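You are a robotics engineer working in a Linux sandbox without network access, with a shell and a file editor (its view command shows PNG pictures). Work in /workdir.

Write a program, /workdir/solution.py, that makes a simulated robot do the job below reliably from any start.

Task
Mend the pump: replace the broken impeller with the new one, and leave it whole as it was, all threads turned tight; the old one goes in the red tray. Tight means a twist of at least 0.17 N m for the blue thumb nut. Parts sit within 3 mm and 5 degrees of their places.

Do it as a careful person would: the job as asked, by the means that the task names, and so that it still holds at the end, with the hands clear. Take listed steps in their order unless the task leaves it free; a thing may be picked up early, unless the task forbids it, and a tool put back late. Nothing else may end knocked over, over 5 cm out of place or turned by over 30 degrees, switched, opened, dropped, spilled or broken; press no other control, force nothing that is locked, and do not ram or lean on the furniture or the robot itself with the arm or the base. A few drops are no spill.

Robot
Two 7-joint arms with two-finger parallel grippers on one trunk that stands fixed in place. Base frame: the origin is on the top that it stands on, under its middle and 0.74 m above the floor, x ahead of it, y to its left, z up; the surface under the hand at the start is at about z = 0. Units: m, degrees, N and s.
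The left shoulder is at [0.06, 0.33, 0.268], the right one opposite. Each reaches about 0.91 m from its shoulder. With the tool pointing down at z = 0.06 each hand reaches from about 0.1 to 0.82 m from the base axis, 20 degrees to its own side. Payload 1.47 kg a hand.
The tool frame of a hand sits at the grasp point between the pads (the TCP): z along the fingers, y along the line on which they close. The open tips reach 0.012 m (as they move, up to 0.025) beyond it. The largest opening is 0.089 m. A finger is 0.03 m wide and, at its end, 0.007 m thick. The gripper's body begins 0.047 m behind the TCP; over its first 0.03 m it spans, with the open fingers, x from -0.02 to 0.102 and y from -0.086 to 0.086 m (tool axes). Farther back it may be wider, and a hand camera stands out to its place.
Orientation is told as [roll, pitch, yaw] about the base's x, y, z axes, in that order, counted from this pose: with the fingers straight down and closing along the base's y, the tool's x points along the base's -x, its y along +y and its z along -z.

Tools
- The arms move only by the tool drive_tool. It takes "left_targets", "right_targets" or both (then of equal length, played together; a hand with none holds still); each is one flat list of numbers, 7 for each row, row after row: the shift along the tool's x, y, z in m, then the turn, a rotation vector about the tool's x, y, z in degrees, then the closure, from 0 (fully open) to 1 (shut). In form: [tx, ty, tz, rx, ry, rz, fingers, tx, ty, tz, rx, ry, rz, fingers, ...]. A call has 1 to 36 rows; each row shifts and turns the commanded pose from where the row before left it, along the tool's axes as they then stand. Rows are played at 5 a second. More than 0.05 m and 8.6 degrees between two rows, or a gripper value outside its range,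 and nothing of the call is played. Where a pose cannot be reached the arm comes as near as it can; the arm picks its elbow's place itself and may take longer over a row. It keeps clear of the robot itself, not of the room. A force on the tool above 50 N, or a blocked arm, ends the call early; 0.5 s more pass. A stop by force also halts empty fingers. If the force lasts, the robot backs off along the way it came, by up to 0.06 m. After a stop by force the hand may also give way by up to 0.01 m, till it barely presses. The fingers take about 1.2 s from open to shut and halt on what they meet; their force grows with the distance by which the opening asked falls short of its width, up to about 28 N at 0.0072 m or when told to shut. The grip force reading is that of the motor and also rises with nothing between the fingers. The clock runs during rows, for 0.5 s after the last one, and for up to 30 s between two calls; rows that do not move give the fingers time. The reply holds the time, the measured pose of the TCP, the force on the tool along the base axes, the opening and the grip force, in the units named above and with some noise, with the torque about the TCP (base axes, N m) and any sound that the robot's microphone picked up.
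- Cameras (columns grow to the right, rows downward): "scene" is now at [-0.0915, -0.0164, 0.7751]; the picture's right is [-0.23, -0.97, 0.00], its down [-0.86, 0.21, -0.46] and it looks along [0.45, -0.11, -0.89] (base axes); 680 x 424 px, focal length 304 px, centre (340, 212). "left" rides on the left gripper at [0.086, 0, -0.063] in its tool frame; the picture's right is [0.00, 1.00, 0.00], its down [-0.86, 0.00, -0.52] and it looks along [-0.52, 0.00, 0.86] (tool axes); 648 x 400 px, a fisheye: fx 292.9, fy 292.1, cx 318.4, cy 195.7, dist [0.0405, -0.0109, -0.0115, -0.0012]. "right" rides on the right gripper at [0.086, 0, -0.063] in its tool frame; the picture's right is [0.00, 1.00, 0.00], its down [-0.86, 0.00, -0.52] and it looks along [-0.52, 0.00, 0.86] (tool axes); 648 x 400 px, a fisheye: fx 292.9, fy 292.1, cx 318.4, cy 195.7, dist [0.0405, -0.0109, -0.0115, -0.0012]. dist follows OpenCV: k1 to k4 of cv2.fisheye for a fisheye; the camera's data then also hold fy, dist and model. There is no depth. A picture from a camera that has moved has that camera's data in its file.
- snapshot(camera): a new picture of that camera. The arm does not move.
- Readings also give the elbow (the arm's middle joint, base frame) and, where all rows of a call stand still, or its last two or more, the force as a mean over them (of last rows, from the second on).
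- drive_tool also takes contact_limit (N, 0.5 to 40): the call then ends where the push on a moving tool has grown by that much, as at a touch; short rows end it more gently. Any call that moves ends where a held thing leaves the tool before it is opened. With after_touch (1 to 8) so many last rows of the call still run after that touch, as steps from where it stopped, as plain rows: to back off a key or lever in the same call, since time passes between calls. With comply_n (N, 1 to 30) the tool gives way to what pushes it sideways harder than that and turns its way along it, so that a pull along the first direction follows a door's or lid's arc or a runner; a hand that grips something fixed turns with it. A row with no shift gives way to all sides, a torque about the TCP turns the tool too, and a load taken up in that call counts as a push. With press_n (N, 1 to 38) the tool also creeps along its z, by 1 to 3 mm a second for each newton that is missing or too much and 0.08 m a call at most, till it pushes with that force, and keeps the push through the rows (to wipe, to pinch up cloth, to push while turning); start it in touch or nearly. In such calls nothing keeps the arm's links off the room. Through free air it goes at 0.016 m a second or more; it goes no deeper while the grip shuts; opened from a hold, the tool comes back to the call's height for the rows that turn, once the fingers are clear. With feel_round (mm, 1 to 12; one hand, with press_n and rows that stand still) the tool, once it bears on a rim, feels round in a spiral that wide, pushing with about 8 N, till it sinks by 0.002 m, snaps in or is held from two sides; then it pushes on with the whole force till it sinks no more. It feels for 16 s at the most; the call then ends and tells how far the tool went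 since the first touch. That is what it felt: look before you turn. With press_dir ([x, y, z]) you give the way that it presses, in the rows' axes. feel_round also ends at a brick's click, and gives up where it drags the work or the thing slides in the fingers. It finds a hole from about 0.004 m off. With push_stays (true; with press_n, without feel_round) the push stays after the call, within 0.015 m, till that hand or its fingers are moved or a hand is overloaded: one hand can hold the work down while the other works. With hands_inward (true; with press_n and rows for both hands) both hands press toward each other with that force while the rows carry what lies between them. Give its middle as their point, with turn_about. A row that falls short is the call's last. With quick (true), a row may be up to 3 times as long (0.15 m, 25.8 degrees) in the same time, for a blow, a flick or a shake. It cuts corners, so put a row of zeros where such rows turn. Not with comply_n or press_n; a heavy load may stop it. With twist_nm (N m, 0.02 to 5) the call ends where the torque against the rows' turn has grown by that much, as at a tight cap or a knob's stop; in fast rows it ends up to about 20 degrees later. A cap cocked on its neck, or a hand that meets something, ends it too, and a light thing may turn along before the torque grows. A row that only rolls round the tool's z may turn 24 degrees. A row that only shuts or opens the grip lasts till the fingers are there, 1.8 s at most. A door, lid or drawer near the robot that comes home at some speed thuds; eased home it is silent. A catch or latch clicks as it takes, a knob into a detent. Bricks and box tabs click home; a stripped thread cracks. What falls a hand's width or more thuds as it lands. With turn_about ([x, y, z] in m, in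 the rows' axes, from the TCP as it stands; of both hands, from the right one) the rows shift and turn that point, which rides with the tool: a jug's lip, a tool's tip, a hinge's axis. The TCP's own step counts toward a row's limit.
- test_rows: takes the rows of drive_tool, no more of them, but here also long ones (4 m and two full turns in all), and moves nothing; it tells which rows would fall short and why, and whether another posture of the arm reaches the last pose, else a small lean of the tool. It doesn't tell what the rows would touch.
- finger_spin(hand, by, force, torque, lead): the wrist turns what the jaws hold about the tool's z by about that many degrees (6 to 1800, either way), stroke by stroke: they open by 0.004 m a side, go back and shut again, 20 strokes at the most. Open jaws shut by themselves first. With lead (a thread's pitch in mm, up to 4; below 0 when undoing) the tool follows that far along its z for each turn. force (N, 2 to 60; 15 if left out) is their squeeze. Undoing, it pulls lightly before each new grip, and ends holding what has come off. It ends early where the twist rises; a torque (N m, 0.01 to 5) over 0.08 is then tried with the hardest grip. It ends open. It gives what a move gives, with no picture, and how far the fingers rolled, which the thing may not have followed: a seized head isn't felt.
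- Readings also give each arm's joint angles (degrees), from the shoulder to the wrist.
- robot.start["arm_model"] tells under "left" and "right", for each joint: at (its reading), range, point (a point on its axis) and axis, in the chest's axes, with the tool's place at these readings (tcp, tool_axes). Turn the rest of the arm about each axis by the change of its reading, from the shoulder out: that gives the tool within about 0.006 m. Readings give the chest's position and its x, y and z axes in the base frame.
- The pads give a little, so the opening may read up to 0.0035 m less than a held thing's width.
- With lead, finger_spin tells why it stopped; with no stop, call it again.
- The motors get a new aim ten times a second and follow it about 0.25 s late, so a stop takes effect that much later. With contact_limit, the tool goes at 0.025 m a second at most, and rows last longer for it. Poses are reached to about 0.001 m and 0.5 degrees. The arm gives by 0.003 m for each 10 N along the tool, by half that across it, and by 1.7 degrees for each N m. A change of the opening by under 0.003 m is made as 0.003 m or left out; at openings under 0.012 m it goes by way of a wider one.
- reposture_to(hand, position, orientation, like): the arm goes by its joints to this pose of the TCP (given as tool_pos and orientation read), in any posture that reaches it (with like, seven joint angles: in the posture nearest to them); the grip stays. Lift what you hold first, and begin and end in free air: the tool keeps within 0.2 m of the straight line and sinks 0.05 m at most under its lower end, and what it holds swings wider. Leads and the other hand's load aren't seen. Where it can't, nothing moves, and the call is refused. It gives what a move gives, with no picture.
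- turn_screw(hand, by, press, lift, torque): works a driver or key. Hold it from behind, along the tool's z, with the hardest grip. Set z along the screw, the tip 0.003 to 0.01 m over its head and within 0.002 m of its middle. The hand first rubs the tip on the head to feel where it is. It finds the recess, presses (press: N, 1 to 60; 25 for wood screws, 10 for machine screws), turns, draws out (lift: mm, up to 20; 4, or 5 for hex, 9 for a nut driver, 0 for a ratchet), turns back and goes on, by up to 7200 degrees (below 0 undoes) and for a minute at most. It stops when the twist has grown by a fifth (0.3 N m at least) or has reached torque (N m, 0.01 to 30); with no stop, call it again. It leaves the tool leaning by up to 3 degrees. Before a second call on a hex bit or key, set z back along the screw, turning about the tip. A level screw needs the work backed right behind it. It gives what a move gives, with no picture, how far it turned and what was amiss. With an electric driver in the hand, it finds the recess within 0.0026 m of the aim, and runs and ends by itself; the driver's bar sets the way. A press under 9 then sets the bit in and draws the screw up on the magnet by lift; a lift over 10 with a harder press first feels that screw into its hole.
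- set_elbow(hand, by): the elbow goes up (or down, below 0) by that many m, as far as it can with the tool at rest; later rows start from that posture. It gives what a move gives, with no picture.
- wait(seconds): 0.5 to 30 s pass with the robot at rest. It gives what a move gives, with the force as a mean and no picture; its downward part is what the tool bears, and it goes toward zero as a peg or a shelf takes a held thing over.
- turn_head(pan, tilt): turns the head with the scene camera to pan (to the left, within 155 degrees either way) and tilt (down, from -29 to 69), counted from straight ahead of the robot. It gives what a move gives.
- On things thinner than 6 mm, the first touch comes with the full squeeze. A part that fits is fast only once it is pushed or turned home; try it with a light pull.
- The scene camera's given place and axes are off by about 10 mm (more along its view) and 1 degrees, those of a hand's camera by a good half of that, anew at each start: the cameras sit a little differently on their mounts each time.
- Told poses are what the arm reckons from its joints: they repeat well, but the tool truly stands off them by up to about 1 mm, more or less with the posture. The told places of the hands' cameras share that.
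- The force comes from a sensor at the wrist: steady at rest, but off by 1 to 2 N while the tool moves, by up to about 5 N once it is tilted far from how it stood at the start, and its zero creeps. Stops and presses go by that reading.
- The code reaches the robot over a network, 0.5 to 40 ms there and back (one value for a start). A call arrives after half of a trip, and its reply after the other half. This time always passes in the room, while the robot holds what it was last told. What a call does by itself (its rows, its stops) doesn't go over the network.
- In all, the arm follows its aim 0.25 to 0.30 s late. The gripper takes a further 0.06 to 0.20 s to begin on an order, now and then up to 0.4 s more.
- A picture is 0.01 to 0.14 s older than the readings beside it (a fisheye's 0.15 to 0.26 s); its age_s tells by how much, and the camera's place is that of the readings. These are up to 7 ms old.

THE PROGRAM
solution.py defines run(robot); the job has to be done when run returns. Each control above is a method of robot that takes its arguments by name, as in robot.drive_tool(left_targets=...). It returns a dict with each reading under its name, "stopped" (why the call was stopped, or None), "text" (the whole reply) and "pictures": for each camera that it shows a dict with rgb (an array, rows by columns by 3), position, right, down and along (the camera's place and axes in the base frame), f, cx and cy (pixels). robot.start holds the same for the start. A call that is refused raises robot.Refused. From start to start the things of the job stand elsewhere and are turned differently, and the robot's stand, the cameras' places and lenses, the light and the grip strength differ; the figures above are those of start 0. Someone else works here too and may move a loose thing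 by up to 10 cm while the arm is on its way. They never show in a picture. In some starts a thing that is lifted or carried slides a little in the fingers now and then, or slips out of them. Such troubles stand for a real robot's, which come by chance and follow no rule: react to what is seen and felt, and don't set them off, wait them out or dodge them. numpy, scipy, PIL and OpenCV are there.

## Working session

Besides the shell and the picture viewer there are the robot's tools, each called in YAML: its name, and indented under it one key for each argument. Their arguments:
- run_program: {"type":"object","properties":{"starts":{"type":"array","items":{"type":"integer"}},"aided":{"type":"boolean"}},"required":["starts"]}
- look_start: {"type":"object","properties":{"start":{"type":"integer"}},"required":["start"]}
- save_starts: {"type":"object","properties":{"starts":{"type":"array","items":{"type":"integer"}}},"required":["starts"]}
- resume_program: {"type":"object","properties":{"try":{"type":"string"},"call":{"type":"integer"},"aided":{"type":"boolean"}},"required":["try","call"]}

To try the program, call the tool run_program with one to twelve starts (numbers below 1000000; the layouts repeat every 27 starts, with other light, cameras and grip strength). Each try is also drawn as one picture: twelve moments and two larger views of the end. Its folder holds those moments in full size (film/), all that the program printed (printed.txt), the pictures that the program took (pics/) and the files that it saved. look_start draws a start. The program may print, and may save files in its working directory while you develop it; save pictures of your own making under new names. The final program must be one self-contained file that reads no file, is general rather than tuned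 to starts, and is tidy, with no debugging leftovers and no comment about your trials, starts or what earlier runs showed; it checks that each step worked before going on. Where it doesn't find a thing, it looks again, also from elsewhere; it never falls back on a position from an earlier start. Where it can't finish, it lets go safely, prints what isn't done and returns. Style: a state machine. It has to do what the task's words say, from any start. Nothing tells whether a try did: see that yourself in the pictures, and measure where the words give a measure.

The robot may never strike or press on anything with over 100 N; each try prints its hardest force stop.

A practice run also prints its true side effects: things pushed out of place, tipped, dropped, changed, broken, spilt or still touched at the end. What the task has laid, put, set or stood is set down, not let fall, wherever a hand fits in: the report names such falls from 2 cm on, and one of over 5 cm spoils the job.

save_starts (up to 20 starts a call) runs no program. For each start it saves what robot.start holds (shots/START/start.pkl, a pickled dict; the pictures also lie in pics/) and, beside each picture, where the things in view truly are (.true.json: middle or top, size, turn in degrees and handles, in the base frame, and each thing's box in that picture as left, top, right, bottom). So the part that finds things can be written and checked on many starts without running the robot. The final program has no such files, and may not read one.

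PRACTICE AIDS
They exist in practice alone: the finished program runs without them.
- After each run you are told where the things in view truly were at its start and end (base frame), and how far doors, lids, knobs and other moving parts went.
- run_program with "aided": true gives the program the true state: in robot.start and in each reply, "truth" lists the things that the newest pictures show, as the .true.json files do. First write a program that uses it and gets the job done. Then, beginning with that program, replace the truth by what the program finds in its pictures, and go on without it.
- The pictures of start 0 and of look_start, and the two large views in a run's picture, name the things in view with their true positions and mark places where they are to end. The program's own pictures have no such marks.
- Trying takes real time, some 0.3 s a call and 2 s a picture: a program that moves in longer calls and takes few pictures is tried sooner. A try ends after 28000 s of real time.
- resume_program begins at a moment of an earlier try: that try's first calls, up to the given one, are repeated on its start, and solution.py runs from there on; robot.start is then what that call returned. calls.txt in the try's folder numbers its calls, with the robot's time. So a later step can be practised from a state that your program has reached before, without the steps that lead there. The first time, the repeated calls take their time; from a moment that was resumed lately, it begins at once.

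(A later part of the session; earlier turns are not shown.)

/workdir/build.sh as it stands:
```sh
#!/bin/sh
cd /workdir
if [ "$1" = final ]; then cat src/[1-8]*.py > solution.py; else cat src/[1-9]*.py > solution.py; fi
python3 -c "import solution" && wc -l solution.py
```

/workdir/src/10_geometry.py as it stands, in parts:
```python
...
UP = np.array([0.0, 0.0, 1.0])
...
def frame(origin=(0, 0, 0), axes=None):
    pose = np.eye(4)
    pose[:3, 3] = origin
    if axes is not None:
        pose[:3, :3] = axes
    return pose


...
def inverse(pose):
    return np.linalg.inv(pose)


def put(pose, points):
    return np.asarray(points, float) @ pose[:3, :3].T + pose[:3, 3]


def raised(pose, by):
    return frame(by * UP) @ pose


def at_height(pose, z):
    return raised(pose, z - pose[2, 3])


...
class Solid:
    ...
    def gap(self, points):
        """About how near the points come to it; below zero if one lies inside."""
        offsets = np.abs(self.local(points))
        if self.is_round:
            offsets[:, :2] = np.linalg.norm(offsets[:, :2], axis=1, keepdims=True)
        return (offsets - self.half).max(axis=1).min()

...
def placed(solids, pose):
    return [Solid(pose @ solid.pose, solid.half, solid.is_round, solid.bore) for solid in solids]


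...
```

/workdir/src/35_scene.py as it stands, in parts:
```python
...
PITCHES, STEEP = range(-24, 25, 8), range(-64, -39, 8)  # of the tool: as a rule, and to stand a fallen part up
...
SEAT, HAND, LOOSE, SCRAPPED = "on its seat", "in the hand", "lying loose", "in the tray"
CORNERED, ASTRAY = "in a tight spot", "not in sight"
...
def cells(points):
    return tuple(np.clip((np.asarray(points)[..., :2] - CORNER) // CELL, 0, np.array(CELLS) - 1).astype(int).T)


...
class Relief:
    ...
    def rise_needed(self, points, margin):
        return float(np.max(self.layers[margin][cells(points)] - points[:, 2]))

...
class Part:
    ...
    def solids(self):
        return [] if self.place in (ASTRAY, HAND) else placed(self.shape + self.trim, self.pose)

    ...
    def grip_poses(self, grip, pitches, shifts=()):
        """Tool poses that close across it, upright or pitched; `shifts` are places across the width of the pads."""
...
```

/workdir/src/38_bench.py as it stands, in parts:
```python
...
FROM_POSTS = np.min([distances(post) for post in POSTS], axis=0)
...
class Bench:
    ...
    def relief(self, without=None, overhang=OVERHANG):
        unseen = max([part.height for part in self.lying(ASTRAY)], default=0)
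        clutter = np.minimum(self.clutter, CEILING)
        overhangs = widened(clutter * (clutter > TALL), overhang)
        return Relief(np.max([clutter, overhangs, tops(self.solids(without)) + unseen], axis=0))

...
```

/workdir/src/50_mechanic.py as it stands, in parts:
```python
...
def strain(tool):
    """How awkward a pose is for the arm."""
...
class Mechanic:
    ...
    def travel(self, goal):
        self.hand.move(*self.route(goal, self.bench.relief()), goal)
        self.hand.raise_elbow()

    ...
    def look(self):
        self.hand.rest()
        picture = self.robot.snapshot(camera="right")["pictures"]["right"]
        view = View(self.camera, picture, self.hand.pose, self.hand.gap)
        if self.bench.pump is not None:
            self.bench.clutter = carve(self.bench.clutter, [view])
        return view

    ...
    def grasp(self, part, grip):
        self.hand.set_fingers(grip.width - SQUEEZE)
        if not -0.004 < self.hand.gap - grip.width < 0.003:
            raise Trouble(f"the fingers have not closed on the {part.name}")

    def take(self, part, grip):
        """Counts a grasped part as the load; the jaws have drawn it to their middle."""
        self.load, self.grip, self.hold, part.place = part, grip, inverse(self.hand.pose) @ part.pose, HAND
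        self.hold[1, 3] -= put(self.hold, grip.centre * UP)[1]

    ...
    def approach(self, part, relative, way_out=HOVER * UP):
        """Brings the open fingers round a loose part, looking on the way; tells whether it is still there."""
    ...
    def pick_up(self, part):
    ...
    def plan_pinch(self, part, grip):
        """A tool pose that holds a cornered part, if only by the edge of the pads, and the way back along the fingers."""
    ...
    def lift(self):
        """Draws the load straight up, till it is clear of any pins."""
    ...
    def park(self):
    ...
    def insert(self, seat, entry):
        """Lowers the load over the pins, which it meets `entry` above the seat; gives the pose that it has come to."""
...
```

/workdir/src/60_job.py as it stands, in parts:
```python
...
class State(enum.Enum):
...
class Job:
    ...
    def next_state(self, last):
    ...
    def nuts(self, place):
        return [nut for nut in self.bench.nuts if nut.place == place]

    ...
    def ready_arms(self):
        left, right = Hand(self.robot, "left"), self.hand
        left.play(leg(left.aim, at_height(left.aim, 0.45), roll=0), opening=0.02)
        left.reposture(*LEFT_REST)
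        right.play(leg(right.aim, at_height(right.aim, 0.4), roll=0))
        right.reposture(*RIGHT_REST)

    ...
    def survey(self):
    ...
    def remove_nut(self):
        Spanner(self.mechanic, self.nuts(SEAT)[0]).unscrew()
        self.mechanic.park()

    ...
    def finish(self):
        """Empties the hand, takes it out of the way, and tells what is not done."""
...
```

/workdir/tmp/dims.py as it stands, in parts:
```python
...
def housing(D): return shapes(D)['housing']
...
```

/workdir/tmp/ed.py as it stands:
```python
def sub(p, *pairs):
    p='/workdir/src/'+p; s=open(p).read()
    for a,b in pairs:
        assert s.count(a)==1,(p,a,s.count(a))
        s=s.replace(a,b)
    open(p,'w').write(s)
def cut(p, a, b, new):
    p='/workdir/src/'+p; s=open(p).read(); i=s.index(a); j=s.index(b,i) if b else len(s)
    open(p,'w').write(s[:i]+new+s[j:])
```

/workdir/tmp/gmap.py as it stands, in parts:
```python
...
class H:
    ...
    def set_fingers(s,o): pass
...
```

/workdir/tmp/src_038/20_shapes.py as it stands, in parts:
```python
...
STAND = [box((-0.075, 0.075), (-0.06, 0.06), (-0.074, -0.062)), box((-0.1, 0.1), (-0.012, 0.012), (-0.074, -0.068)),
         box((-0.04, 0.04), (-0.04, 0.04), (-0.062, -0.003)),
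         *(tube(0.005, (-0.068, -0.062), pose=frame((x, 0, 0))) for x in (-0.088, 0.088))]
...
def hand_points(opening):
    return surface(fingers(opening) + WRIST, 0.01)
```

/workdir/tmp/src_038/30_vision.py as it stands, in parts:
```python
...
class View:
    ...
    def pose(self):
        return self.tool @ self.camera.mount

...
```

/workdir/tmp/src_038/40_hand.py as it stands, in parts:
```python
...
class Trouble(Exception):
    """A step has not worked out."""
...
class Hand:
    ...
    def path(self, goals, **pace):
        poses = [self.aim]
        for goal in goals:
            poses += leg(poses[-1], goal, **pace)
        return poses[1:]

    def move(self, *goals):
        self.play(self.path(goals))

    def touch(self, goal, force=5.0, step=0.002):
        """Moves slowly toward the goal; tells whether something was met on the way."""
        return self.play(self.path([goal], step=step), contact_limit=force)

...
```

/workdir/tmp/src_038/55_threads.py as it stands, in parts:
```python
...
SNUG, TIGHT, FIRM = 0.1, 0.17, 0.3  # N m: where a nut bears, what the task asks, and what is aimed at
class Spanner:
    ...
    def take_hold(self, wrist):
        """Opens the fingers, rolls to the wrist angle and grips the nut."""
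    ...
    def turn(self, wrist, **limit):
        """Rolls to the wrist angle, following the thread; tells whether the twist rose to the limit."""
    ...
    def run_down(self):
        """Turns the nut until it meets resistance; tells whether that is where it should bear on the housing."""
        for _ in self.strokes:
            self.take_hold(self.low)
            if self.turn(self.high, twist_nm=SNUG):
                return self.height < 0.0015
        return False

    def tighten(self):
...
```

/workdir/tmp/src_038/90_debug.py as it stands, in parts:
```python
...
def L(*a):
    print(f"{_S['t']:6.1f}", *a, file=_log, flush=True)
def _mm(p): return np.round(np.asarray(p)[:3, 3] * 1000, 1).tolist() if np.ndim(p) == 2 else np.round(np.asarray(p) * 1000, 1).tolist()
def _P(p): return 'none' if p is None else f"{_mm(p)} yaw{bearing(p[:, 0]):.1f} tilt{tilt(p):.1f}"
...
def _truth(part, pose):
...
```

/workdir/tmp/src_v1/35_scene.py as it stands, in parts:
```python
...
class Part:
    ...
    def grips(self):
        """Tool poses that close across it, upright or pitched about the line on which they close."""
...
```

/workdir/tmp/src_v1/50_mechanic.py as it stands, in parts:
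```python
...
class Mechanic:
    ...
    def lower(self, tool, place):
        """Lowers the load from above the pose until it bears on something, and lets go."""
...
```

```bash
cd /workdir; n=$(grep -n "run_down False" runs/039_start211/log.txt | head -1 | cut -d: -f1); sed -n "$((n-32)),$((n+22))p" runs/039_start211/log.txt | cut -c1-235
```

```text
 574.8 take nut [0.4, 0.0, 27.6]
 575.8    #311 drive 2 {'contact_limit': 12} [302.4, 73.2, 36.1] [0.0, 0.0, -122.1] F [-0.1, 0.6, -0.3] Tz -0.01 gap 0.0248 J [8, -4, 4]  
 575.8 choose [253.1, -19.1, 139.4] w23 lean[0.0, -0.0]
 578.4    #313 drive 9  [252.7, -19.1, 160.0] [-0.1, 0.1, -144.7] F [0.2, 0.6, -0.1] Tz -0.01 gap 0.0248 J [9, 3, 20]  
 579.4 look 39 [252.5, -19.2, 159.8] w23 lean[0.1, -0.0]
 579.4 measure_hold nut 0.83 [0.4, -0.1, 27.3] tilt1.2 yaw120.2 err[-0.3, 1.0, 1.0] tt0 ty-60
 580.6    #316 drive 1  [253.5, -19.2, 153.1] [0.1, -0.9, -144.7] F [0.2, 0.6, -0.3] Tz 0.0 gap 0.0248 J [9, 3, 20]  
 583.0    #317 drive 8 {'contact_limit': 4} [253.3, -19.0, 139.3] [0.1, -0.9, -144.7] F [0.4, 0.8, 0.3] Tz -0.01 gap 0.0248 J [9, 3, 20] stopped in row 8 (right hand): the force on the tool changed by as much as was asked; the commande
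 583.0 insert ok
 584.2    #318 drive 1  [253.3, -19.0, 139.2] [0.1, -0.9, -144.7] F [0.3, 0.6, -0.3] Tz -0.01 gap 0.037 J [9, 3, 20]  
 585.0    #319 drive 1  [253.3, -19.3, 174.4] [0.1, -0.8, -144.7] F [0.2, 0.8, -0.3] Tz -0.01 gap 0.037 J [9, 3, 20]  
 585.0 release lying loose
 586.1 look 40 [253.3, -19.1, 174.2] w23 lean[-0.6, 0.7]
 586.1 recognise nut n1 0.85 [253.2, -19.0, 111.7] yaw-84.9 tilt0.0 err[0.2, 1.0, 0.2] tt0 ty-60
 586.1 next_state -> RUN_DOWN call 321
 587.9    #323 drive 1  [253.2, -19.1, 174.1] [0.1, -0.9, -144.7] F [0.3, 0.7, -0.2] Tz -0.01 gap 0.0399 J [9, 3, 20]  
 593.1    #324 drive 23  [253.4, -18.6, 168.7] [0.0, 0.0, 22.0] F [0.2, 0.6, -0.2] Tz -0.01 gap 0.0396 J [-11, -4, -141]  
 595.1    #325 drive 7 {'contact_limit': 5.0} [253.2, -18.5, 139.1] [0.0, 0.0, 21.9] F [0.3, 0.4, -0.1] Tz -0.01 gap 0.0396 J [-11, -3, -141]  
 597.1    #326 drive 1  [253.3, -18.9, 139.2] [0.0, 0.0, 21.9] F [0.2, 0.3, -0.1] Tz -0.02 gap 0.0248 J [-11, -3, -141]  
 600.7    #327 drive 13 {'twist_nm': 0.1} [253.3, -18.7, 138.4] [-0.1, -0.1, 94.0] F [0.4, 0.8, -0.1] Tz -0.02 gap 0.0248 J [22, 7, 139]  
 604.5    #328 drive 14  [252.9, -18.4, 138.2] [-0.1, 0.0, 22.2] F [0.3, 0.5, -0.1] Tz -0.01 gap 0.0337 J [-9, -3, -142]  
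 606.2    #329 drive 1  [253.5, -18.6, 138.4] [-0.1, 0.0, 22.3] F [0.0, 0.6, 0.1] Tz 0.0 gap 0.0244 J [-9, -3, -142]  
 609.4    #330 drive 13 {'twist_nm': 0.1} [253.5, -18.9, 137.3] [0.2, -0.1, 93.9] F [0.3, 0.3, 0.3] Tz 0.01 gap 0.0244 J [20, 6, 139]  
 613.2    #331 drive 14  [254.0, -19.3, 137.2] [0.2, 0.0, 22.0] F [0.3, 0.6, -0.1] Tz -0.01 gap 0.0337 J [-10, -3, -142]  
 615.0    #332 drive 1  [253.7, -19.1, 137.1] [0.1, 0.0, 22.0] F [0.1, 0.6, -0.2] Tz -0.02 gap 0.0248 J [-10, -3, -142]  
 619.0    #333 drive 13 {'twist_nm': 0.1} [253.3, -18.7, 136.3] [0.0, -0.1, 94.3] F [0.2, 0.8, -0.3] Tz -0.02 gap 0.0248 J [23, 7, 138]  
 622.8    #334 drive 14  [253.4, -18.7, 136.4] [-0.1, -0.1, 22.1] F [0.2, 0.6, 0.0] Tz -0.02 gap 0.034 J [-11, -3, -141]  
 624.8    #335 drive 1  [253.6, -18.8, 136.5] [-0.1, -0.1, 22.0] F [0.3, 0.4, -0.1] Tz -0.04 gap 0.0244 J [-11, -3, -141]  
 629.6    #336 drive 13 {'twist_nm': 0.1} [253.3, -18.6, 135.5] [0.0, -0.1, 94.0] F [0.7, 0.3, 0.0] Tz -0.03 gap 0.0244 J [21, 6, 139]  
 633.4    #337 drive 14  [253.5, -19.0, 135.4] [0.1, -0.2, 22.1] F [0.2, 0.6, -0.1] Tz -0.02 gap 0.0343 J [-8, -3, -142]  
 635.1    #338 drive 1  [253.5, -18.9, 135.5] [0.1, -0.2, 22.0] F [0.3, 0.7, 0.0] Tz -0.02 gap 0.0248 J [-8, -3, -142]  
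 637.8    #339 drive 13 {'twist_nm': 0.1} [253.2, -19.2, 135.1] [0.0, 0.0, -132.5] F [-0.3, 0.6, -0.1] Tz -0.03 gap 0.0248 J [7, 2, 9] stopped in row 9 (right hand): the torque grew by the amount asked; the commanded pose is now the me
 637.8 run_down False height 2.8 sweep -144 144
 640.4    #340 drive 8  [253.9, -18.7, 135.7] [0.1, -0.3, 93.9] F [0.3, 0.6, -0.1] Tz -0.01 gap 0.034 J [24, 8, 138]  
 642.3    #341 drive 1  [253.4, -18.8, 135.5] [0.1, -0.3, 94.0] F [0.1, 0.6, -0.1] Tz -0.02 gap 0.0248 J [24, 8, 138]  
 645.3    #342 drive 12  [253.3, -18.9, 136.2] [0.1, -0.1, 22.0] F [0.6, 0.8, -0.1] Tz -0.04 gap 0.0248 J [-10, -3, -142]  
 648.9    #343 drive 14  [253.0, -18.9, 136.5] [0.0, -0.3, 93.8] F [0.5, 0.6, 0.0] Tz -0.03 gap 0.0337 J [22, 7, 139]  
 650.7    #344 drive 1  [253.2, -18.7, 136.5] [0.0, -0.3, 93.7] F [0.5, 0.4, 0.0] Tz -0.03 gap 0.0248 J [22, 7, 139]  
 653.7    #345 drive 12  [253.7, -18.9, 137.6] [0.1, -0.1, 22.2] F [0.7, 0.8, -0.1] Tz -0.04 gap 0.0248 J [-9, -3, -142]  
 657.3    #346 drive 14  [253.5, -19.1, 137.9] [0.0, -0.3, 93.9] F [0.6, 0.6, 0.2] Tz -0.02 gap 0.034 J [23, 8, 138]  
 659.3    #347 drive 1  [253.4, -19.1, 137.1] [0.0, -0.2, 94.0] F [0.3, 0.4, -0.2] Tz -0.02 gap 0.0241 J [23, 7, 138]  
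 662.3    #348 drive 12  [253.2, -19.0, 137.9] [0.1, -0.2, 22.0] F [0.7, 0.6, 0.1] Tz -0.02 gap 0.0241 J [-7, -2, -142]  
 666.1    #349 drive 14  [253.3, -18.7, 138.0] [-0.1, 0.0, 93.6] F [0.1, 0.6, -0.1] Tz -0.03 gap 0.0343 J [23, 7, 139]  
 668.0    #350 drive 1  [253.3, -18.6, 138.2] [-0.1, 0.0, 94.2] F [0.3, 0.6, -0.2] Tz -0.05 gap 0.0248 J [22, 7, 139]  
 671.0    #351 drive 12  [253.7, -18.9, 139.1] [0.1, -0.1, 21.9] F [0.7, 0.8, 0.1] Tz -0.03 gap 0.0248 J [-9, -2, -142]  
 672.2    #352 drive 3  [253.7, -18.9, 139.1] [0.1, -0.1, 21.8] F [1.7, 2.8, -4.7] Tz 0.0 gap 0.0248 J [-9, -2, -142]  
 676.5    #353 drive 14  [253.6, -19.1, 138.3] [0.0, -0.1, 93.7] F [0.3, 0.5, 0.0] Tz -0.02 gap 0.034 J [24, 8, 138]  
 678.4    #354 drive 1  [253.4, -19.2, 138.4] [0.0, -0.1, 93.8] F [0.0, 0.7, -0.1] Tz -0.02 gap 0.0248 J [24, 8, 138]  
 681.4    #355 drive 12  [253.2, -19.1, 139.0] [0.0, 0.0, 22.0] F [0.1, 0.7, -0.1] Tz -0.02 gap 0.0248 J [-7, -2, -142]  
 682.6    #356 drive 3  [253.4, -19.3, 142.0] [0.0, 0.0, 21.8] F [0.1, 0.8, -0.2] Tz -0.03 gap 0.0248 J [-7, -2, -142]  
 682.6 take nut [-0.2, 0.0, 27.2]
 683.7    #357 drive 2 {'contact_limit': 12} [253.4, -19.4, 150.6] [0.0, 0.0, 21.8] F [0.2, 0.6, -0.4] Tz -0.03 gap 0.0248 J [-7, -2, -142]  
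 683.7 !! run_down: the nut does not run down its thread
 685.7    #359 drive 2 {'contact_limit': 12} [253.4, -19.1, 158.1] [0.0, -0.1, 21.8] F [0.1, 0.6, -0.4] Tz -0.03 gap 0.0248 J [-7, -2, -142]  
 685.7 choose [332.6, 42.7, 27.2] w-21 lean[0.0, -0.0]
```

```bash
cd /workdir; cat tmp/95_exp_drop.py; grep next_state runs/039_start204/log.txt; grep -h "tighten twist" runs/039*/log.txt
```

```text
def _settle(job, state=State.RECOVER):
    visits = collections.Counter()
    while state in (State.RECOVER, State.UNWIND, State.SEARCH, State.SET_RIGHT):
        visits[state] += 1
        if visits[state] > 4: return False
        try:
            getattr(job, state.name.lower())(); state = job.next_state(state)
        except (Trouble, job.robot.Refused) as t:
            state = State.RECOVER
    return True


def _drop(job, rng, height):
    m, b, h = job.mechanic, job.bench, job.hand
    part = m.load
    for spot in b.parking(part, h.aim[:3, 3]):
        tool = m.choose([pitched_tool(spot + (height + 0.03) * UP, hd, -64) for hd in range(0, 360, 15)], 0.06, lambda t: 5 * rng.random())
        if tool is not None: break
    m.travel(tool)
    h.set_fingers(m.grip.width + 0.02)
    part.pose, part.place, m.load = h.pose @ m.hold, ASTRAY, None
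    job.robot.wait(seconds=2)
    t0 = _S['t']; m.look(); tr = [o for o in _S['truth'] if 'centre' in o and o['name'] == {'nut': 'blue thumb nut', 'housing': 'pump housing'}.get(part.name, part.name) and o['centre'][2] < 0.07]
    L('DROPPED', part.name, _mm(spot), [(o['centre'], o['tilt']) for o in tr])
    ok = _settle(job)
    L('RESCUE', part.name, ok, round(_S['t'] - t0), part.place, _P(part.pose), _truth(part, part.pose))
    return ok


def _experiment(job, state):
    m, b = job.mechanic, job.bench
    rng = np.random.default_rng(int(abs(job.hand.pose[1, 3]) * 1e5))
    job.ready_arms(); job.survey(); _settle(job, job.next_state(State.SURVEY))
    nut = b.nuts[0]
    Spanner(m, nut).unscrew()
    for part in (nut, nut, nut, b.new, b.new):
        for _ in range(3):
            try:
                if not m.load: m.pick_up(part)
                break
            except Trouble as t:
                L('!! pick', t); _settle(job)
        if not m.load or not _drop(job, rng, rng.uniform(0.015, 0.035)):
            part.place = SCRAPPED
            break
    job.finish()
   7.6 next_state -> SURVEY call 4
  44.4 next_state -> REMOVE_NUT call 44
 139.1 next_state -> REMOVE_NUT call 82
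 223.4 next_state -> REMOVE_NUT call 120
 308.8 next_state -> REMOVE_HOUSING call 158
 332.5 next_state -> SCRAP_OLD call 174
 355.1 next_state -> FIT_NEW call 189
 384.1 next_state -> FIT_HOUSING call 214
 419.3 next_state -> PLACE_NUT call 239
 447.7 next_state -> RUN_DOWN call 264
 519.5 next_state -> PLACE_NUT call 293
 546.6 next_state -> RUN_DOWN call 318
 619.7 next_state -> PLACE_NUT call 347
 647.8 next_state -> RUN_DOWN call 373
 721.0 next_state -> TIGHTEN call 402
 737.5 next_state -> TIGHTEN call 416
 751.4 next_state -> TIGHTEN call 430
 762.6 next_state -> INSPECT call 440
 774.1 next_state -> FINISH call 452
 735.6 tighten twist 0.30
 749.5 tighten twist 0.35
 760.5 tighten twist 0.30
 969.4 tighten twist 0.33
 978.6 tighten twist 0.30
 991.8 tighten twist 0.33
```

```bash
cd /workdir; python3 - <<'E'
import sys; sys.path.insert(0,'tmp')
from ed import *
sub('55_threads.py',('''        """Turns the nut until it meets resistance; tells whether that is where it should bear on the housing."""
        for _ in self.strokes:
            self.take_hold(self.low)
            if self.turn(self.high, twist_nm=SNUG):
                return self.height < 0.0015
        return False
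''','''        """Turns the nut until it bears on the housing; tells whether it has got there."""
        snags = 0
        for _ in self.strokes:
            self.take_hold(self.low)
            snags = snags + 1 if self.turn(self.high, twist_nm=SNUG) else 0
            if snags and self.height < 0.0015:
                return True
            if snags > 1:  # a new grip has not helped
                break
        return False
'''))
E
cat > src/95_exp.py <<'E'


def _settle(job, state=State.RECOVER):
    visits = collections.Counter()
    while state in (State.RECOVER, State.UNWIND, State.SEARCH, State.SET_RIGHT, State.DRAW_OUT):
        visits[state] += 1
        if visits[state] > 4: return False
        try:
            getattr(job, state.name.lower())(); state = job.next_state(state)
        except (Trouble, job.robot.Refused) as t:
            state = State.RECOVER
    return True


def _corner(job, part, rng):
    m, b, h = job.mechanic, job.bench, job.hand
    home, grip = part.pose, part.grips[0]
    rel = b.relief(part, 0); solids = b.solids(part); tries = 0
    while True:
        part.pose = frame(at_height(b.pump, 0)[:3, 3] + (*rng.uniform(-0.115, 0.115, 2), 0))
        if min(s.gap(put(part.pose, part.points)) for s in solids) < 0.001:
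            part.pose = raised(part.pose, 0.0121)
            if min(s.gap(put(part.pose, part.points)) for s in solids) < 0 or placed(STAND, b.pump)[0].gap(part.pose[None, :3, 3] - 0.005 * UP) > -0.0045 or rng.random() < .6: continue
        if FROM_POSTS[cells(part.pose[:3, 3])] < 0.1: continue
        if any(rel.rise_needed(put(t, hand_points(grip.width + 0.008)), 0) < 0 for t in part.grip_poses(grip, PITCHES) if strain(t) < math.inf): continue
        try: tool, way = m.plan_pinch(part, grip); break
        except Trouble:
            L('NOWAY', _mm(inverse(b.pump) @ part.pose)); tries += 1
            if tries > 8: part.pose = home; raise
    goal = part.pose; part.pose = home
    there = frame(home[:3, 3] - goal[:3, 3]) @ tool
    if not m.approach(part, inverse(home) @ there, way): raise Trouble('exp approach')
    m.grasp(part, grip); m.take(part, grip); m.lift()
    tool = frame(goal[:3, 3] - (tool @ m.hold)[:3, 3]) @ tool
    m.travel(frame(way) @ tool); h.touch(raised(tool, 0.0005), force=4, step=0.004)
    h.set_fingers(grip.width + 0.008); h.move(frame(way) @ tool)
    part.pose, part.place, m.load = goal, LOOSE, None
    m.look(); L('CORNERED', _mm(inverse(b.pump) @ goal), _truth(part, goal))
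    part.pose, part.place = home, ASTRAY
    m.travel(raised(h.aim, 0.1))


def _experiment(job, state):
    m, b = job.mechanic, job.bench
    rng = np.random.default_rng(int(abs(job.hand.pose[1, 3]) * 1e5))
    job.ready_arms(); job.survey(); _settle(job, job.next_state(State.SURVEY))
    nut = b.nuts[0]
    job.remove_nut()
    for k in range(5):
        try: _corner(job, nut, rng)
        except Trouble as t:
            L('!! corner', t)
            if not _settle(job): break
            continue
        t0 = _S['t']; ok = _settle(job, State.SEARCH)
        try: m.pick_up(nut); m.park(); L('regular grip did')
        except Trouble as t:
            L('!! pick', t); ok = _settle(job)
        L('RESCUE', ok, round(_S['t'] - t0), nut.place, _P(nut.pose), _truth(nut, nut.pose))
        if not ok: break
    job.finish()
E
./build.sh
```

```text
1856 solution.py
```

run_program:
  starts: [165,166,168,174]
  aided: true

```text
start 165: the program ran to its end; ended at 689 s after 415 calls; force stops 1, the hardest at 50 N; side effects: none; picture: runs/040_start165/film.png
truly, at the start (base frame, m): new impeller middle [0.261, -0.184, 0.012], turned -11.0 degrees; pump housing middle [0.147, -0.062, 0.103], turned -45.0 degrees; blue thumb nut middle [0.186, -0.101, 0.113], turned -45.0 degrees; blue thumb nut middle [0.158, -0.011, 0.113], turned -45.0 degrees; blue thumb nut middle [0.096, -0.073, 0.113], turned -45.0 degrees; broken impeller middle [0.148, -0.064, 0.086], turned -45.0 degrees; red tray inside top [0.36, -0.446, 0.004], turned -58.0 degrees; pump leaflet middle [0.487, -0.081, 0.133], turned -56.0 degrees; red tray middle [0.36, -0.446, 0.013], turned -58.0 degrees
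truly, at the end (base frame, m): new impeller middle [0.261, -0.184, 0.012], turned -11.0 degrees; pump housing middle [0.147, -0.062, 0.103], turned -45.0 degrees; blue thumb nut middle [0.194, -0.116, 0.023], turned -49.0 degrees; blue thumb nut middle [0.158, -0.011, 0.113], turned -45.0 degrees; blue thumb nut middle [0.096, -0.073, 0.113], turned -45.0 degrees; broken impeller middle [0.148, -0.064, 0.086], turned -45.0 degrees; red tray inside top [0.36, -0.446, 0.004], turned -58.0 degrees; pump leaflet middle [0.49, -0.079, 0.133], turned -57.0 degrees
Not done: nut lying loose, not on its seat; old impeller on its seat, not in the tray; new impeller lying loose, not on its seat; nut not tightened; nut not tightened; nut not tightened.
end 689.0

start 166: the program ran to its end; ended at 561 s after 299 calls; force stops 0; side effects: none; picture: runs/040_start166/film.png
truly, at the start (base frame, m): new impeller middle [0.315, 0.089, 0.012], turned -99.0 degrees; pump housing middle [0.21, 0.103, 0.103], turned -90.0 degrees; blue thumb nut middle [0.21, 0.047, 0.113], turned -90.0 degrees; blue thumb nut middle [0.253, 0.13, 0.113], turned -90.0 degrees; blue thumb nut middle [0.167, 0.13, 0.113], turned -90.0 degrees; red tray inside top [0.125, -0.139, 0.004], turned 19.0 degrees; pencil case middle [0.536, 0.525, 0.03], turned -83.0 degrees; pump leaflet middle [0.415, -0.201, 0.133], turned -99.0 degrees
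truly, at the end (base frame, m): new impeller middle [0.315, 0.089, 0.012], turned -99.0 degrees; pump housing middle [0.21, 0.103, 0.103], turned -90.0 degrees; blue thumb nut middle [0.164, 0.165, 0.023], turned 15.0 degrees; blue thumb nut middle [0.253, 0.13, 0.113], turned -90.0 degrees; blue thumb nut middle [0.167, 0.13, 0.113], turned -90.0 degrees; red tray inside top [0.125, -0.139, 0.004], turned 19.0 degrees; pump leaflet middle [0.415, -0.201, 0.133], turned -99.0 degrees; red tray middle [0.125, -0.139, 0.013], turned 19.0 degrees
Not done: nut lying loose, not on its seat; old impeller on its seat, not in the tray; new impeller lying loose, not on its seat; nut not tightened; nut not tightened; nut not tightened.
end 560.6

start 168: the program ran to its end; ended at 842 s after 484 calls; force stops 0; side effects: none; picture: runs/040_start168/film.png
truly, at the start (base frame, m): new impeller middle [0.122, 0.14, 0.012], turned 32.0 degrees; pump housing middle [0.21, 0.103, 0.103], turned -90.0 degrees; blue thumb nut middle [0.21, 0.047, 0.113], turned -90.0 degrees; blue thumb nut middle [0.253, 0.13, 0.113], turned -90.0 degrees; blue thumb nut middle [0.167, 0.13, 0.113], turned -90.0 degrees; broken impeller middle [0.21, 0.1, 0.086], turned -90.0 degrees; red tray inside top [0.205, -0.203, 0.004], turned -168.0 degrees; pump leaflet middle [0.462, -0.132, 0.133], turned -86.0 degrees; pencil case middle [0.536, 0.525, 0.03], turned -83.0 degrees
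truly, at the end (base frame, m): new impeller middle [0.122, 0.14, 0.012], turned 32.0 degrees; pump housing middle [0.21, 0.103, 0.103], turned -90.0 degrees; blue thumb nut middle [0.197, -0.073, 0.008], turned -56.0 degrees; blue thumb nut middle [0.253, 0.13, 0.113], turned -90.0 degrees; blue thumb nut middle [0.167, 0.13, 0.113], turned -90.0 degrees; red tray inside top [0.205, -0.203, 0.004], turned -168.0 degrees; pump leaflet middle [0.462, -0.132, 0.133], turned -86.0 degrees; red tray middle [0.205, -0.203, 0.013], turned -168.0 degrees
Not done: nut lying loose, not on its seat; old impeller on its seat, not in the tray; new impeller lying loose, not on its seat; nut not tightened; nut not tightened; nut not tightened.
end 841.8

start 174: the program ran to its end; ended at 534 s after 342 calls; force stops 0; side effects: none; picture: runs/040_start174/film.png
truly, at the start (base frame, m): new impeller middle [0.371, -0.205, 0.012], turned -110.0 degrees; pump housing middle [0.147, -0.062, 0.103], turned -45.0 degrees; blue thumb nut middle [0.186, -0.101, 0.113], turned -45.0 degrees; blue thumb nut middle [0.158, -0.011, 0.113], turned -45.0 degrees; blue thumb nut middle [0.096, -0.073, 0.113], turned -45.0 degrees; broken impeller middle [0.148, -0.064, 0.086], turned -45.0 degrees; red tray inside top [0.371, -0.371, 0.004], turned 45.0 degrees; pump leaflet middle [0.496, -0.006, 0.133], turned -57.0 degrees; red tray middle [0.371, -0.371, 0.013], turned 45.0 degrees
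truly, at the end (base frame, m): new impeller middle [0.378, -0.206, 0.012], turned -115.0 degrees; pump housing middle [0.147, -0.062, 0.103], turned -45.0 degrees; blue thumb nut middle [0.273, -0.162, 0.008], turned -121.0 degrees; blue thumb nut middle [0.158, -0.011, 0.113], turned -45.0 degrees; blue thumb nut middle [0.096, -0.073, 0.113], turned -45.0 degrees; broken impeller middle [0.148, -0.064, 0.086], turned -45.0 degrees; red tray inside top [0.371, -0.371, 0.004], turned 45.0 degrees; pump leaflet middle [0.496, -0.006, 0.133], turned -57.0 degrees; red tray middle [0.371, -0.371, 0.013], turned 45.0 degrees
Not done: nut lying loose, not on its seat; old impeller on its seat, not in the tray; new impeller lying loose, not on its seat; nut not tightened; nut not tightened; nut not tightened.
end 533.7
```

```bash
cd /workdir; for s in 165 166 168 174; do echo "== $s"; grep -E "CORNERED|RESCUE|!!|regular|force on the tool (rose|ex)|50 N" runs/040_start$s/log.txt | cut -c1-150; done
```

```text
== 165
 187.3 CORNERED [-2.4, 85.7, -74.0] err[0.3, 0.7, -0.5] tt0 ty-6
 197.8 !! pick there is no room to take hold of the nut
 258.3 RESCUE True 69 lying loose [182.8, 102.9, 0.3] yaw15.4 tilt0.0 err[-0.2, -0.1, -0.2] tt0 ty0
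 306.5 CORNERED [94.6, 26.4, -74.0] err[-0.1, 0.1, -0.5] tt0 ty-21
 316.5 !! pick there is no room to take hold of the nut
 413.4 RESCUE True 105 lying loose [327.6, -287.5, 0.3] yaw-6.4 tilt0.0 err[0.6, -0.5, -0.2] tt0 ty-51
 454.7 CORNERED [37.1, 87.5, -74.0] err[-0.6, -0.0, -0.5] tt0 ty-61
 465.4 !! pick there is no room to take hold of the nut
 536.6 RESCUE True 80 lying loose [182.6, 103.1, 0.5] yaw-2.0 tilt0.0 err[-0.4, 0.1, 0.0] tt0 ty-44
 579.0 CORNERED [68.5, -5.5, -61.9] err[-1.2, 0.1, -3.4] tt0 ty-49
 615.4 !! pick there is no room to take hold of the nut
 638.6 !! draw_out: there is no way to get at the nut
 655.4 RESCUE True 75 lying loose [189.8, -111.3, -0.1] yaw4.4 tilt0.0 err[-4.2, 4.7, -15.6] tt0 ty-49
 670.4    #403 drive 12  [206.6, -97.6, 101.7] [-0.1, -16.7, -154.5] F [-0.5, 0.3, 1.0] Tz 0.02 gap 0.0327 J [9, 12, 19] stopped in row 12 (right hand
 670.4 !! corner stopped in row 12 (right hand): the force on the tool passed its limit at 50 N (the readings are from after the stop); the commanded 
== 166
 200.2 CORNERED [45.8, 90.4, -74.0] err[0.1, 0.4, -0.5] tt0 ty-29
 209.5 !! pick there is no room to take hold of the nut
 291.1 RESCUE True 89 lying loose [217.3, -52.8, 0.4] yaw14.7 tilt0.0 err[0.3, 0.2, -0.1] tt0 ty11
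 342.3 CORNERED [-64.0, -46.0, -61.9] err[-0.2, -0.7, -3.4] tt0 ty15
 344.8 !! corner the arm falls short of its aim
 433.0 !! corner the arm falls short of its aim
 497.2 !! corner the arm falls short of its aim
 527.1 !! corner the arm falls short of its aim
== 168
 207.2 CORNERED [23.1, -81.9, -74.0] err[0.3, 0.4, -0.5] tt0 ty-24
 216.9 !! set_right: there is no room to take hold of the nut
 306.4 regular grip did
 306.4 RESCUE True 97 lying loose [197.7, -72.8, -0.1] yaw-54.6 tilt0.0 err[0.7, 0.2, -0.6] tt0 ty-83
 354.6 CORNERED [14.5, 77.0, -74.0] err[0.2, -0.3, -0.5] tt0 ty-68
 386.9 !! pick there is no room to take hold of the nut
 489.4 RESCUE True 133 lying loose [197.6, -71.8, 0.1] yaw4.6 tilt0.0 err[0.6, 0.2, -0.4] tt0 ty-59
 545.8 CORNERED [31.9, -83.3, -74.0] err[-0.1, 0.6, -0.5] tt0 ty-58
 570.0 !! pick there is no room to take hold of the nut
 640.3 RESCUE True 93 lying loose [198.0, -72.2, -0.0] yaw-35.9 tilt0.0 err[0.0, -0.2, -0.5] tt0 ty-98
 657.5 !! corner exp approach
 723.3 CORNERED [79.7, -114.3, -74.0] err[0.8, 0.8, -0.5] tt0 ty-90
 745.4 !! pick there is no room to take hold of the nut
 836.5 RESCUE True 111 lying loose [197.6, -72.4, 0.3] yaw159.5 tilt0.0 err[0.6, 0.6, -0.2] tt0 ty-56
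== 174
 183.7 CORNERED [-10.2, 77.1, -74.0] err[-1.1, -0.8, -0.5] tt0 ty0
 193.2 !! pick there is no room to take hold of the nut
 251.9 RESCUE True 66 lying loose [270.9, -156.7, 0.4] yaw-47.1 tilt0.0 err[-0.1, 0.3, -0.1] tt0 ty-20
 285.8 CORNERED [32.4, 73.6, -74.0] err[-0.6, 0.6, -0.5] tt0 ty-20
 294.9 !! pick there is no room to take hold of the nut
 359.2 RESCUE True 71 lying loose [271.9, -157.7, 0.4] yaw-36.5 tilt0.0 err[-0.1, 0.3, -0.1] tt0 ty-50
 376.3 !! corner the arm falls short of its aim
 426.9 CORNERED [64.8, 17.2, -61.9] err[48.4, -86.2, -93.4] tt0 ty-45
 464.1 regular grip did
 464.1 RESCUE True 35 lying loose [292.3, -192.4, 0.1] yaw15.1 tilt0.0 err[-0.7, 0.6, -0.4] tt0 ty133
 503.7 !! corner the arm falls short of its aim
```

```bash
cd /workdir; cat tmp/lg.sh; sh tmp/lg.sh 040_start165 579 672 | grep -v "drive\|set_e\|choose" | cut -c1-170; echo; sh tmp/lg.sh 040_start166 335 346 | cut -c1-220;  echo; sh tmp/lg.sh 040_start174 368 377 | cut -c1-220
```

```text
#!/bin/sh
# lg.sh run t0 t1 [grep pattern]
grep -v "TEXT right joints\|^  *File\|~~~\|\^^^" /workdir/runs/$1/log.txt | awk -v a=$2 -v b=$3 '$1+0>=a && $1+0<=b' | grep -E "${4:-.}" | sed -E "s/stopped in row ([0-9]*) \(right hand\): the (force on the tool changed by as much|twist|torque)?(.{0,30}).*/STOP\1 \3/; s/\{'contact_limit': /{c/; s/'twist_nm': /t/; s/ drive / d/; s/, /,/g; s/ +/ /g" | cut -c1-170
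 579.0 look 66 [215.8,-139.5,98.5] w96 lean[16.9,16.9]
 579.0 CORNERED [68.5,-5.5,-61.9] err[-1.2,0.1,-3.4] tt0 ty-49
 580.8 #333 d6 [216.2,-139.8,198.8] [-0.1,-23.9,135.0] F [-0.3,0.2,-0.1] Tz -0.01 gap 0.0327 J [6,28,62] 
 584.1 #335 d13 [182.9,103.7,220.2] [-0.3,0.2,-165.1] F [-0.2,0.0,-0.6] Tz 0.01 gap 0.0327 J [39,3,57] 
 585.1 look 67 [183.1,103.2,220.1] w59 lean[0.3,-0.1]
 587.9 #339 d10 [182.9,103.1,219.8] [0.1,-0.2,-105.0] F [-0.4,0.2,-0.6] Tz 0.0 gap 0.0327 J [36,2,-3] 
 588.9 look 68 [182.9,103.1,219.9] w-1 lean[-0.1,-0.1]
 588.9 locate nut n2 0.00 none 
 591.3 #343 d8 [283.3,138.2,219.8] [-0.1,-0.1,-59.9] F [-0.2,0.2,-0.5] Tz 0.0 gap 0.0327 J [34,-7,-50] 
 592.4 look 69 [283.1,137.9,219.7] w-55 lean[-0.1,0.0]
 592.4 locate nut n3 0.00 none 
 592.4 test_rows right hand would fall short: row 3,4 (row 3: the arm would meet the other arm; short by 0.007 m and 1.0 degre
 592.4 test_rows right hand would fall short: row 3,4 (row 3: the arm would meet the other arm; short by 0.004 m and 0.0 degre
 594.6 #349 d7 [182.3,223.4,219.7] [-0.1,-0.1,-75.1] F [-0.3,0.1,-0.8] Tz 0.0 gap 0.0327 J [35,-14,-18] 
 595.7 look 70 [182.6,223.2,219.9] w-27 lean[-0.1,0.1]
 595.7 locate nut n4 0.00 none 
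 598.6 #353 d8 [62.3,102.9,220.0] [0.1,0.2,-60.1] F [0.0,0.1,-0.5] Tz 0.0 gap 0.0327 J [19,3,-32] 
 599.6 look 71 [63.0,102.6,220.0] w-30 lean[0.1,0.0]
 599.6 locate nut n5 0.00 none 
 602.2 #357 d8 [182.5,-16.5,220.4] [0.2,0.1,-74.7] F [-0.3,0.3,-0.3] Tz 0.0 gap 0.0327 J [5,3,-39] 
 603.2 look 72 [182.5,-16.6,220.2] w-37 lean[0.1,-0.2]
 603.2 locate nut n6 0.00 none 
 607.3 #360 d16 [290.3,-380.1,360.7] [-0.1,-0.1,-135.1] F [-0.4,0.6,-0.4] Tz -0.01 gap 0.0327 J [-23,-18,-31] 
 608.3 look 73 [290.1,-379.8,360.6] w-57 lean[0.0,0.1]
 610.9 #363 d10 [289.5,-139.3,359.3] [-0.1,-0.1,-135.1] F [-0.1,0.0,-0.2] Tz 0.0 gap 0.0327 J [1,1,-6] 
 612.0 look 74 [289.7,-140.1,359.3] w-5 lean[0.0,0.1]
 614.4 #366 d9 [229.8,60.6,359.6] [0.0,0.1,-94.7] F [0.0,0.2,-0.4] Tz 0.01 gap 0.0327 J [14,3,-21] 
 615.4 look 75 [230.0,60.3,359.6] w-19 lean[0.2,-0.0]
 615.4 locate nut n9 0.99 [188.1,-109.4,-0.0] yaw-0.0 tilt0.0 err[-5.9,6.6,-15.5] tt0 ty-49
 615.4 next_state -> REMOVE_NUT call 368
 615.4 !! pick there is no room to take hold of the nut
 622.2 #370 d19 [328.6,-430.4,363.0] [0.1,0.5,134.8] F [-0.3,0.2,-0.4] Tz 0.01 gap 0.0327 J [-16,-11,37] 
 623.2 look 76 [328.6,-429.9,363.1] w25 lean[-0.4,-0.3]
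 625.9 #373 d10 [330.4,-190.3,360.6] [0.2,0.1,134.9] F [-0.5,0.2,-0.2] Tz 0.0 gap 0.0327 J [10,5,66] 
 626.9 look 77 [330.4,-190.4,360.7] w73 lean[-0.2,0.1]
 629.3 #376 d9 [269.8,10.4,360.9] [-0.1,0.1,175.2] F [-0.1,0.1,-0.3] Tz 0.01 gap 0.0327 J [27,8,56] 
 630.3 look 78 [270.1,9.9,360.8] w63 lean[0.1,-0.0]
 630.3 recognise new impeller n3 0.92 [261.5,-184.2,0.5] yaw79.1 tilt0.0 err[0.5,-0.2,-0.0] tt0 ty-11
 630.3 recognise tray n3 0.91 [361.0,-446.0,1.1] yaw122.1 tilt0.0 truth none
 630.3 next_state -> DRAW_OUT call 378
 633.9 #380 d9 [188.2,-110.1,219.4] [-0.1,0.1,-179.8] F [0.0,0.3,-0.5] Tz 0.01 gap 0.0327 J [20,16,44] 
 634.9 look 79 [188.3,-110.0,219.8] w60 lean[0.1,-0.1]
 637.6 #384 d10 [188.0,-109.4,219.8] [-0.2,0.1,-119.9] F [-0.3,0.3,-0.3] Tz 0.0 gap 0.0327 J [8,6,-6] 
 638.6 look 80 [188.0,-109.4,219.9] w-0 lean[0.2,0.1]
 638.6 locate nut n2 0.91 [188.8,-116.8,-0.1] yaw0.0 tilt0.0 err[-5.2,-0.8,-15.6] tt0 ty-49
 638.6 !! draw_out: there is no way to get at the nut
 647.3 #388 d14 [359.4,-379.8,361.2] [-0.1,0.0,179.9] F [-0.2,0.4,-0.6] Tz -0.01 gap 0.0327 J [-20,-12,4] 
 648.3 look 81 [359.1,-379.5,361.2] w-9 lean[0.1,-0.1]
 650.9 #391 d10 [359.8,-139.5,359.7] [0.3,0.0,179.9] F [-0.2,0.0,-0.4] Tz 0.01 gap 0.0327 J [4,1,31] 
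 652.0 look 82 [359.9,-140.0,359.8] w32 lean[-0.2,0.0]
 654.4 #394 d9 [300.5,60.3,359.6] [0.1,-0.2,-140.1] F [0.2,0.0,-0.5] Tz 0.0 gap 0.0327 J [18,1,18] 
 655.4 look 83 [300.4,60.3,359.7] w18 lean[-0.1,0.2]
 655.4 recognise nut n3 0.69 [189.8,-111.3,-0.1] yaw4.4 tilt0.0 err[-4.2,4.7,-15.6] tt0 ty-49
 655.4 recognise new impeller n3 0.88 [261.4,-183.8,0.4] yaw81.6 tilt0.0 err[0.4,0.2,-0.1] tt0 ty-11
 655.4 recognise tray n3 0.84 [361.2,-446.0,0.8] yaw122.1 tilt0.0 truth none
 655.4 next_state -> REMOVE_NUT call 396
 655.4 RESCUE True 75 lying loose [189.8,-111.3,-0.1] yaw4.4 tilt0.0 err[-4.2,4.7,-15.6] tt0 ty-49
 662.4 #398 d1 [300.4,60.3,359.7] [0.0,-0.2,-140.2] F [0.2,0.1,-0.5] Tz 0.0 gap 0.0327 J [18,1,18] 
 666.0 #400 d15 [228.7,-122.2,79.7] [0.3,0.1,164.8] F [-0.2,-0.2,-0.3] Tz 0.01 gap 0.0327 J [20,14,56] 
 667.0 look 84 [228.6,-122.2,80.1] w66 lean[-0.2,-0.1]
 667.0 recognise nut n1 0.61 [183.4,-115.2,-0.0] yaw-15.2 tilt0.0 err[-10.6,0.8,-15.5] tt0 ty-49
 670.4 #403 d12 [206.6,-97.6,101.7] [-0.1,-16.7,-154.5] F [-0.5,0.3,1.0] Tz 0.02 gap 0.0327 J [9,12,19] STOP12 force on the tool passed its l
 670.4 !! corner STOP12 force on the tool passed its l

 335.6 #179 d13 [144.7,176.4,101.0] [0.0,-7.7,-30.1] F [-0.1,0.4,-0.2] Tz 0.0 gap 0.024 J [8,-13,-58] 
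 339.1 #180 d15 {c4} [152.1,172.1,43.0] [0.0,-7.8,-30.1] F [0.2,-0.3,2.0] Tz 0.0 gap 0.024 J [7,-15,-57] 
 340.3 #181 d1 [152.0,172.0,42.1] [0.0,-7.8,-30.1] F [0.1,0.1,-0.3] Tz 0.0 gap 0.0325 J [7,-15,-57] 
 341.3 #182 d2 [144.7,175.3,100.6] [-0.1,-7.8,-30.1] F [0.1,0.4,-0.5] Tz -0.01 gap 0.0325 J [9,-13,-58] 
 342.3 look 32 [144.8,175.8,100.8] w-69 lean[-3.9,-6.7]
 342.3 CORNERED [-64.0,-46.0,-61.9] err[-0.2,-0.7,-3.4] tt0 ty15
 344.0 #185 d7 [144.9,176.3,179.6] [0.0,-7.8,-30.1] F [0.3,0.2,-0.2] Tz -0.01 gap 0.0325 J [11,-11,-61] 
 344.0 TEXT right hand out of reach,approached as far as the arm can: row 5 (row 5: the arm would meet the other arm; short by 0.022 m and 0.0 degrees)
 344.8 #186 d1 [144.9,174.8,173.6] [-0.1,-7.8,-30.1] F [0.3,0.2,-0.3] Tz -0.01 gap 0.0325 J [11,-11,-60] 
 344.8 !! corner the arm falls short of its aim

 369.3 #233 d9 [272.3,-158.1,80.6] [0.0,-0.3,149.8] F [-0.2,0.1,0.1] Tz 0.0 gap 0.0328 J [30,21,54] 
 370.3 look 45 [272.4,-157.9,80.6] w69 lean[0.2,0.3]
 370.3 recognise nut n1 0.87 [271.9,-157.4,0.2] yaw-21.5 tilt0.0 err[-0.1,0.6,-0.3] tt0 ty-50
 375.1 #236 d18 [250.9,-173.8,88.2] [-4.2,-12.4,64.1] F [-0.3,0.2,0.3] Tz -0.01 gap 0.0328 J [-31,-36,176] 
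 375.1 TEXT right hand out of reach,approached as far as the arm can: row 15 (row 15: joint 4,7 at its end (1 is at the shoulder); short by 0.003 m and 6.0 degrees)
 376.3 #237 d3 [254.5,-172.0,86.1] [-6.0,-9.2,78.5] F [-0.5,0.0,0.5] Tz -0.01 gap 0.0328 J [-34,-37,163] 
 376.3 !! corner the arm falls short of its aim
```

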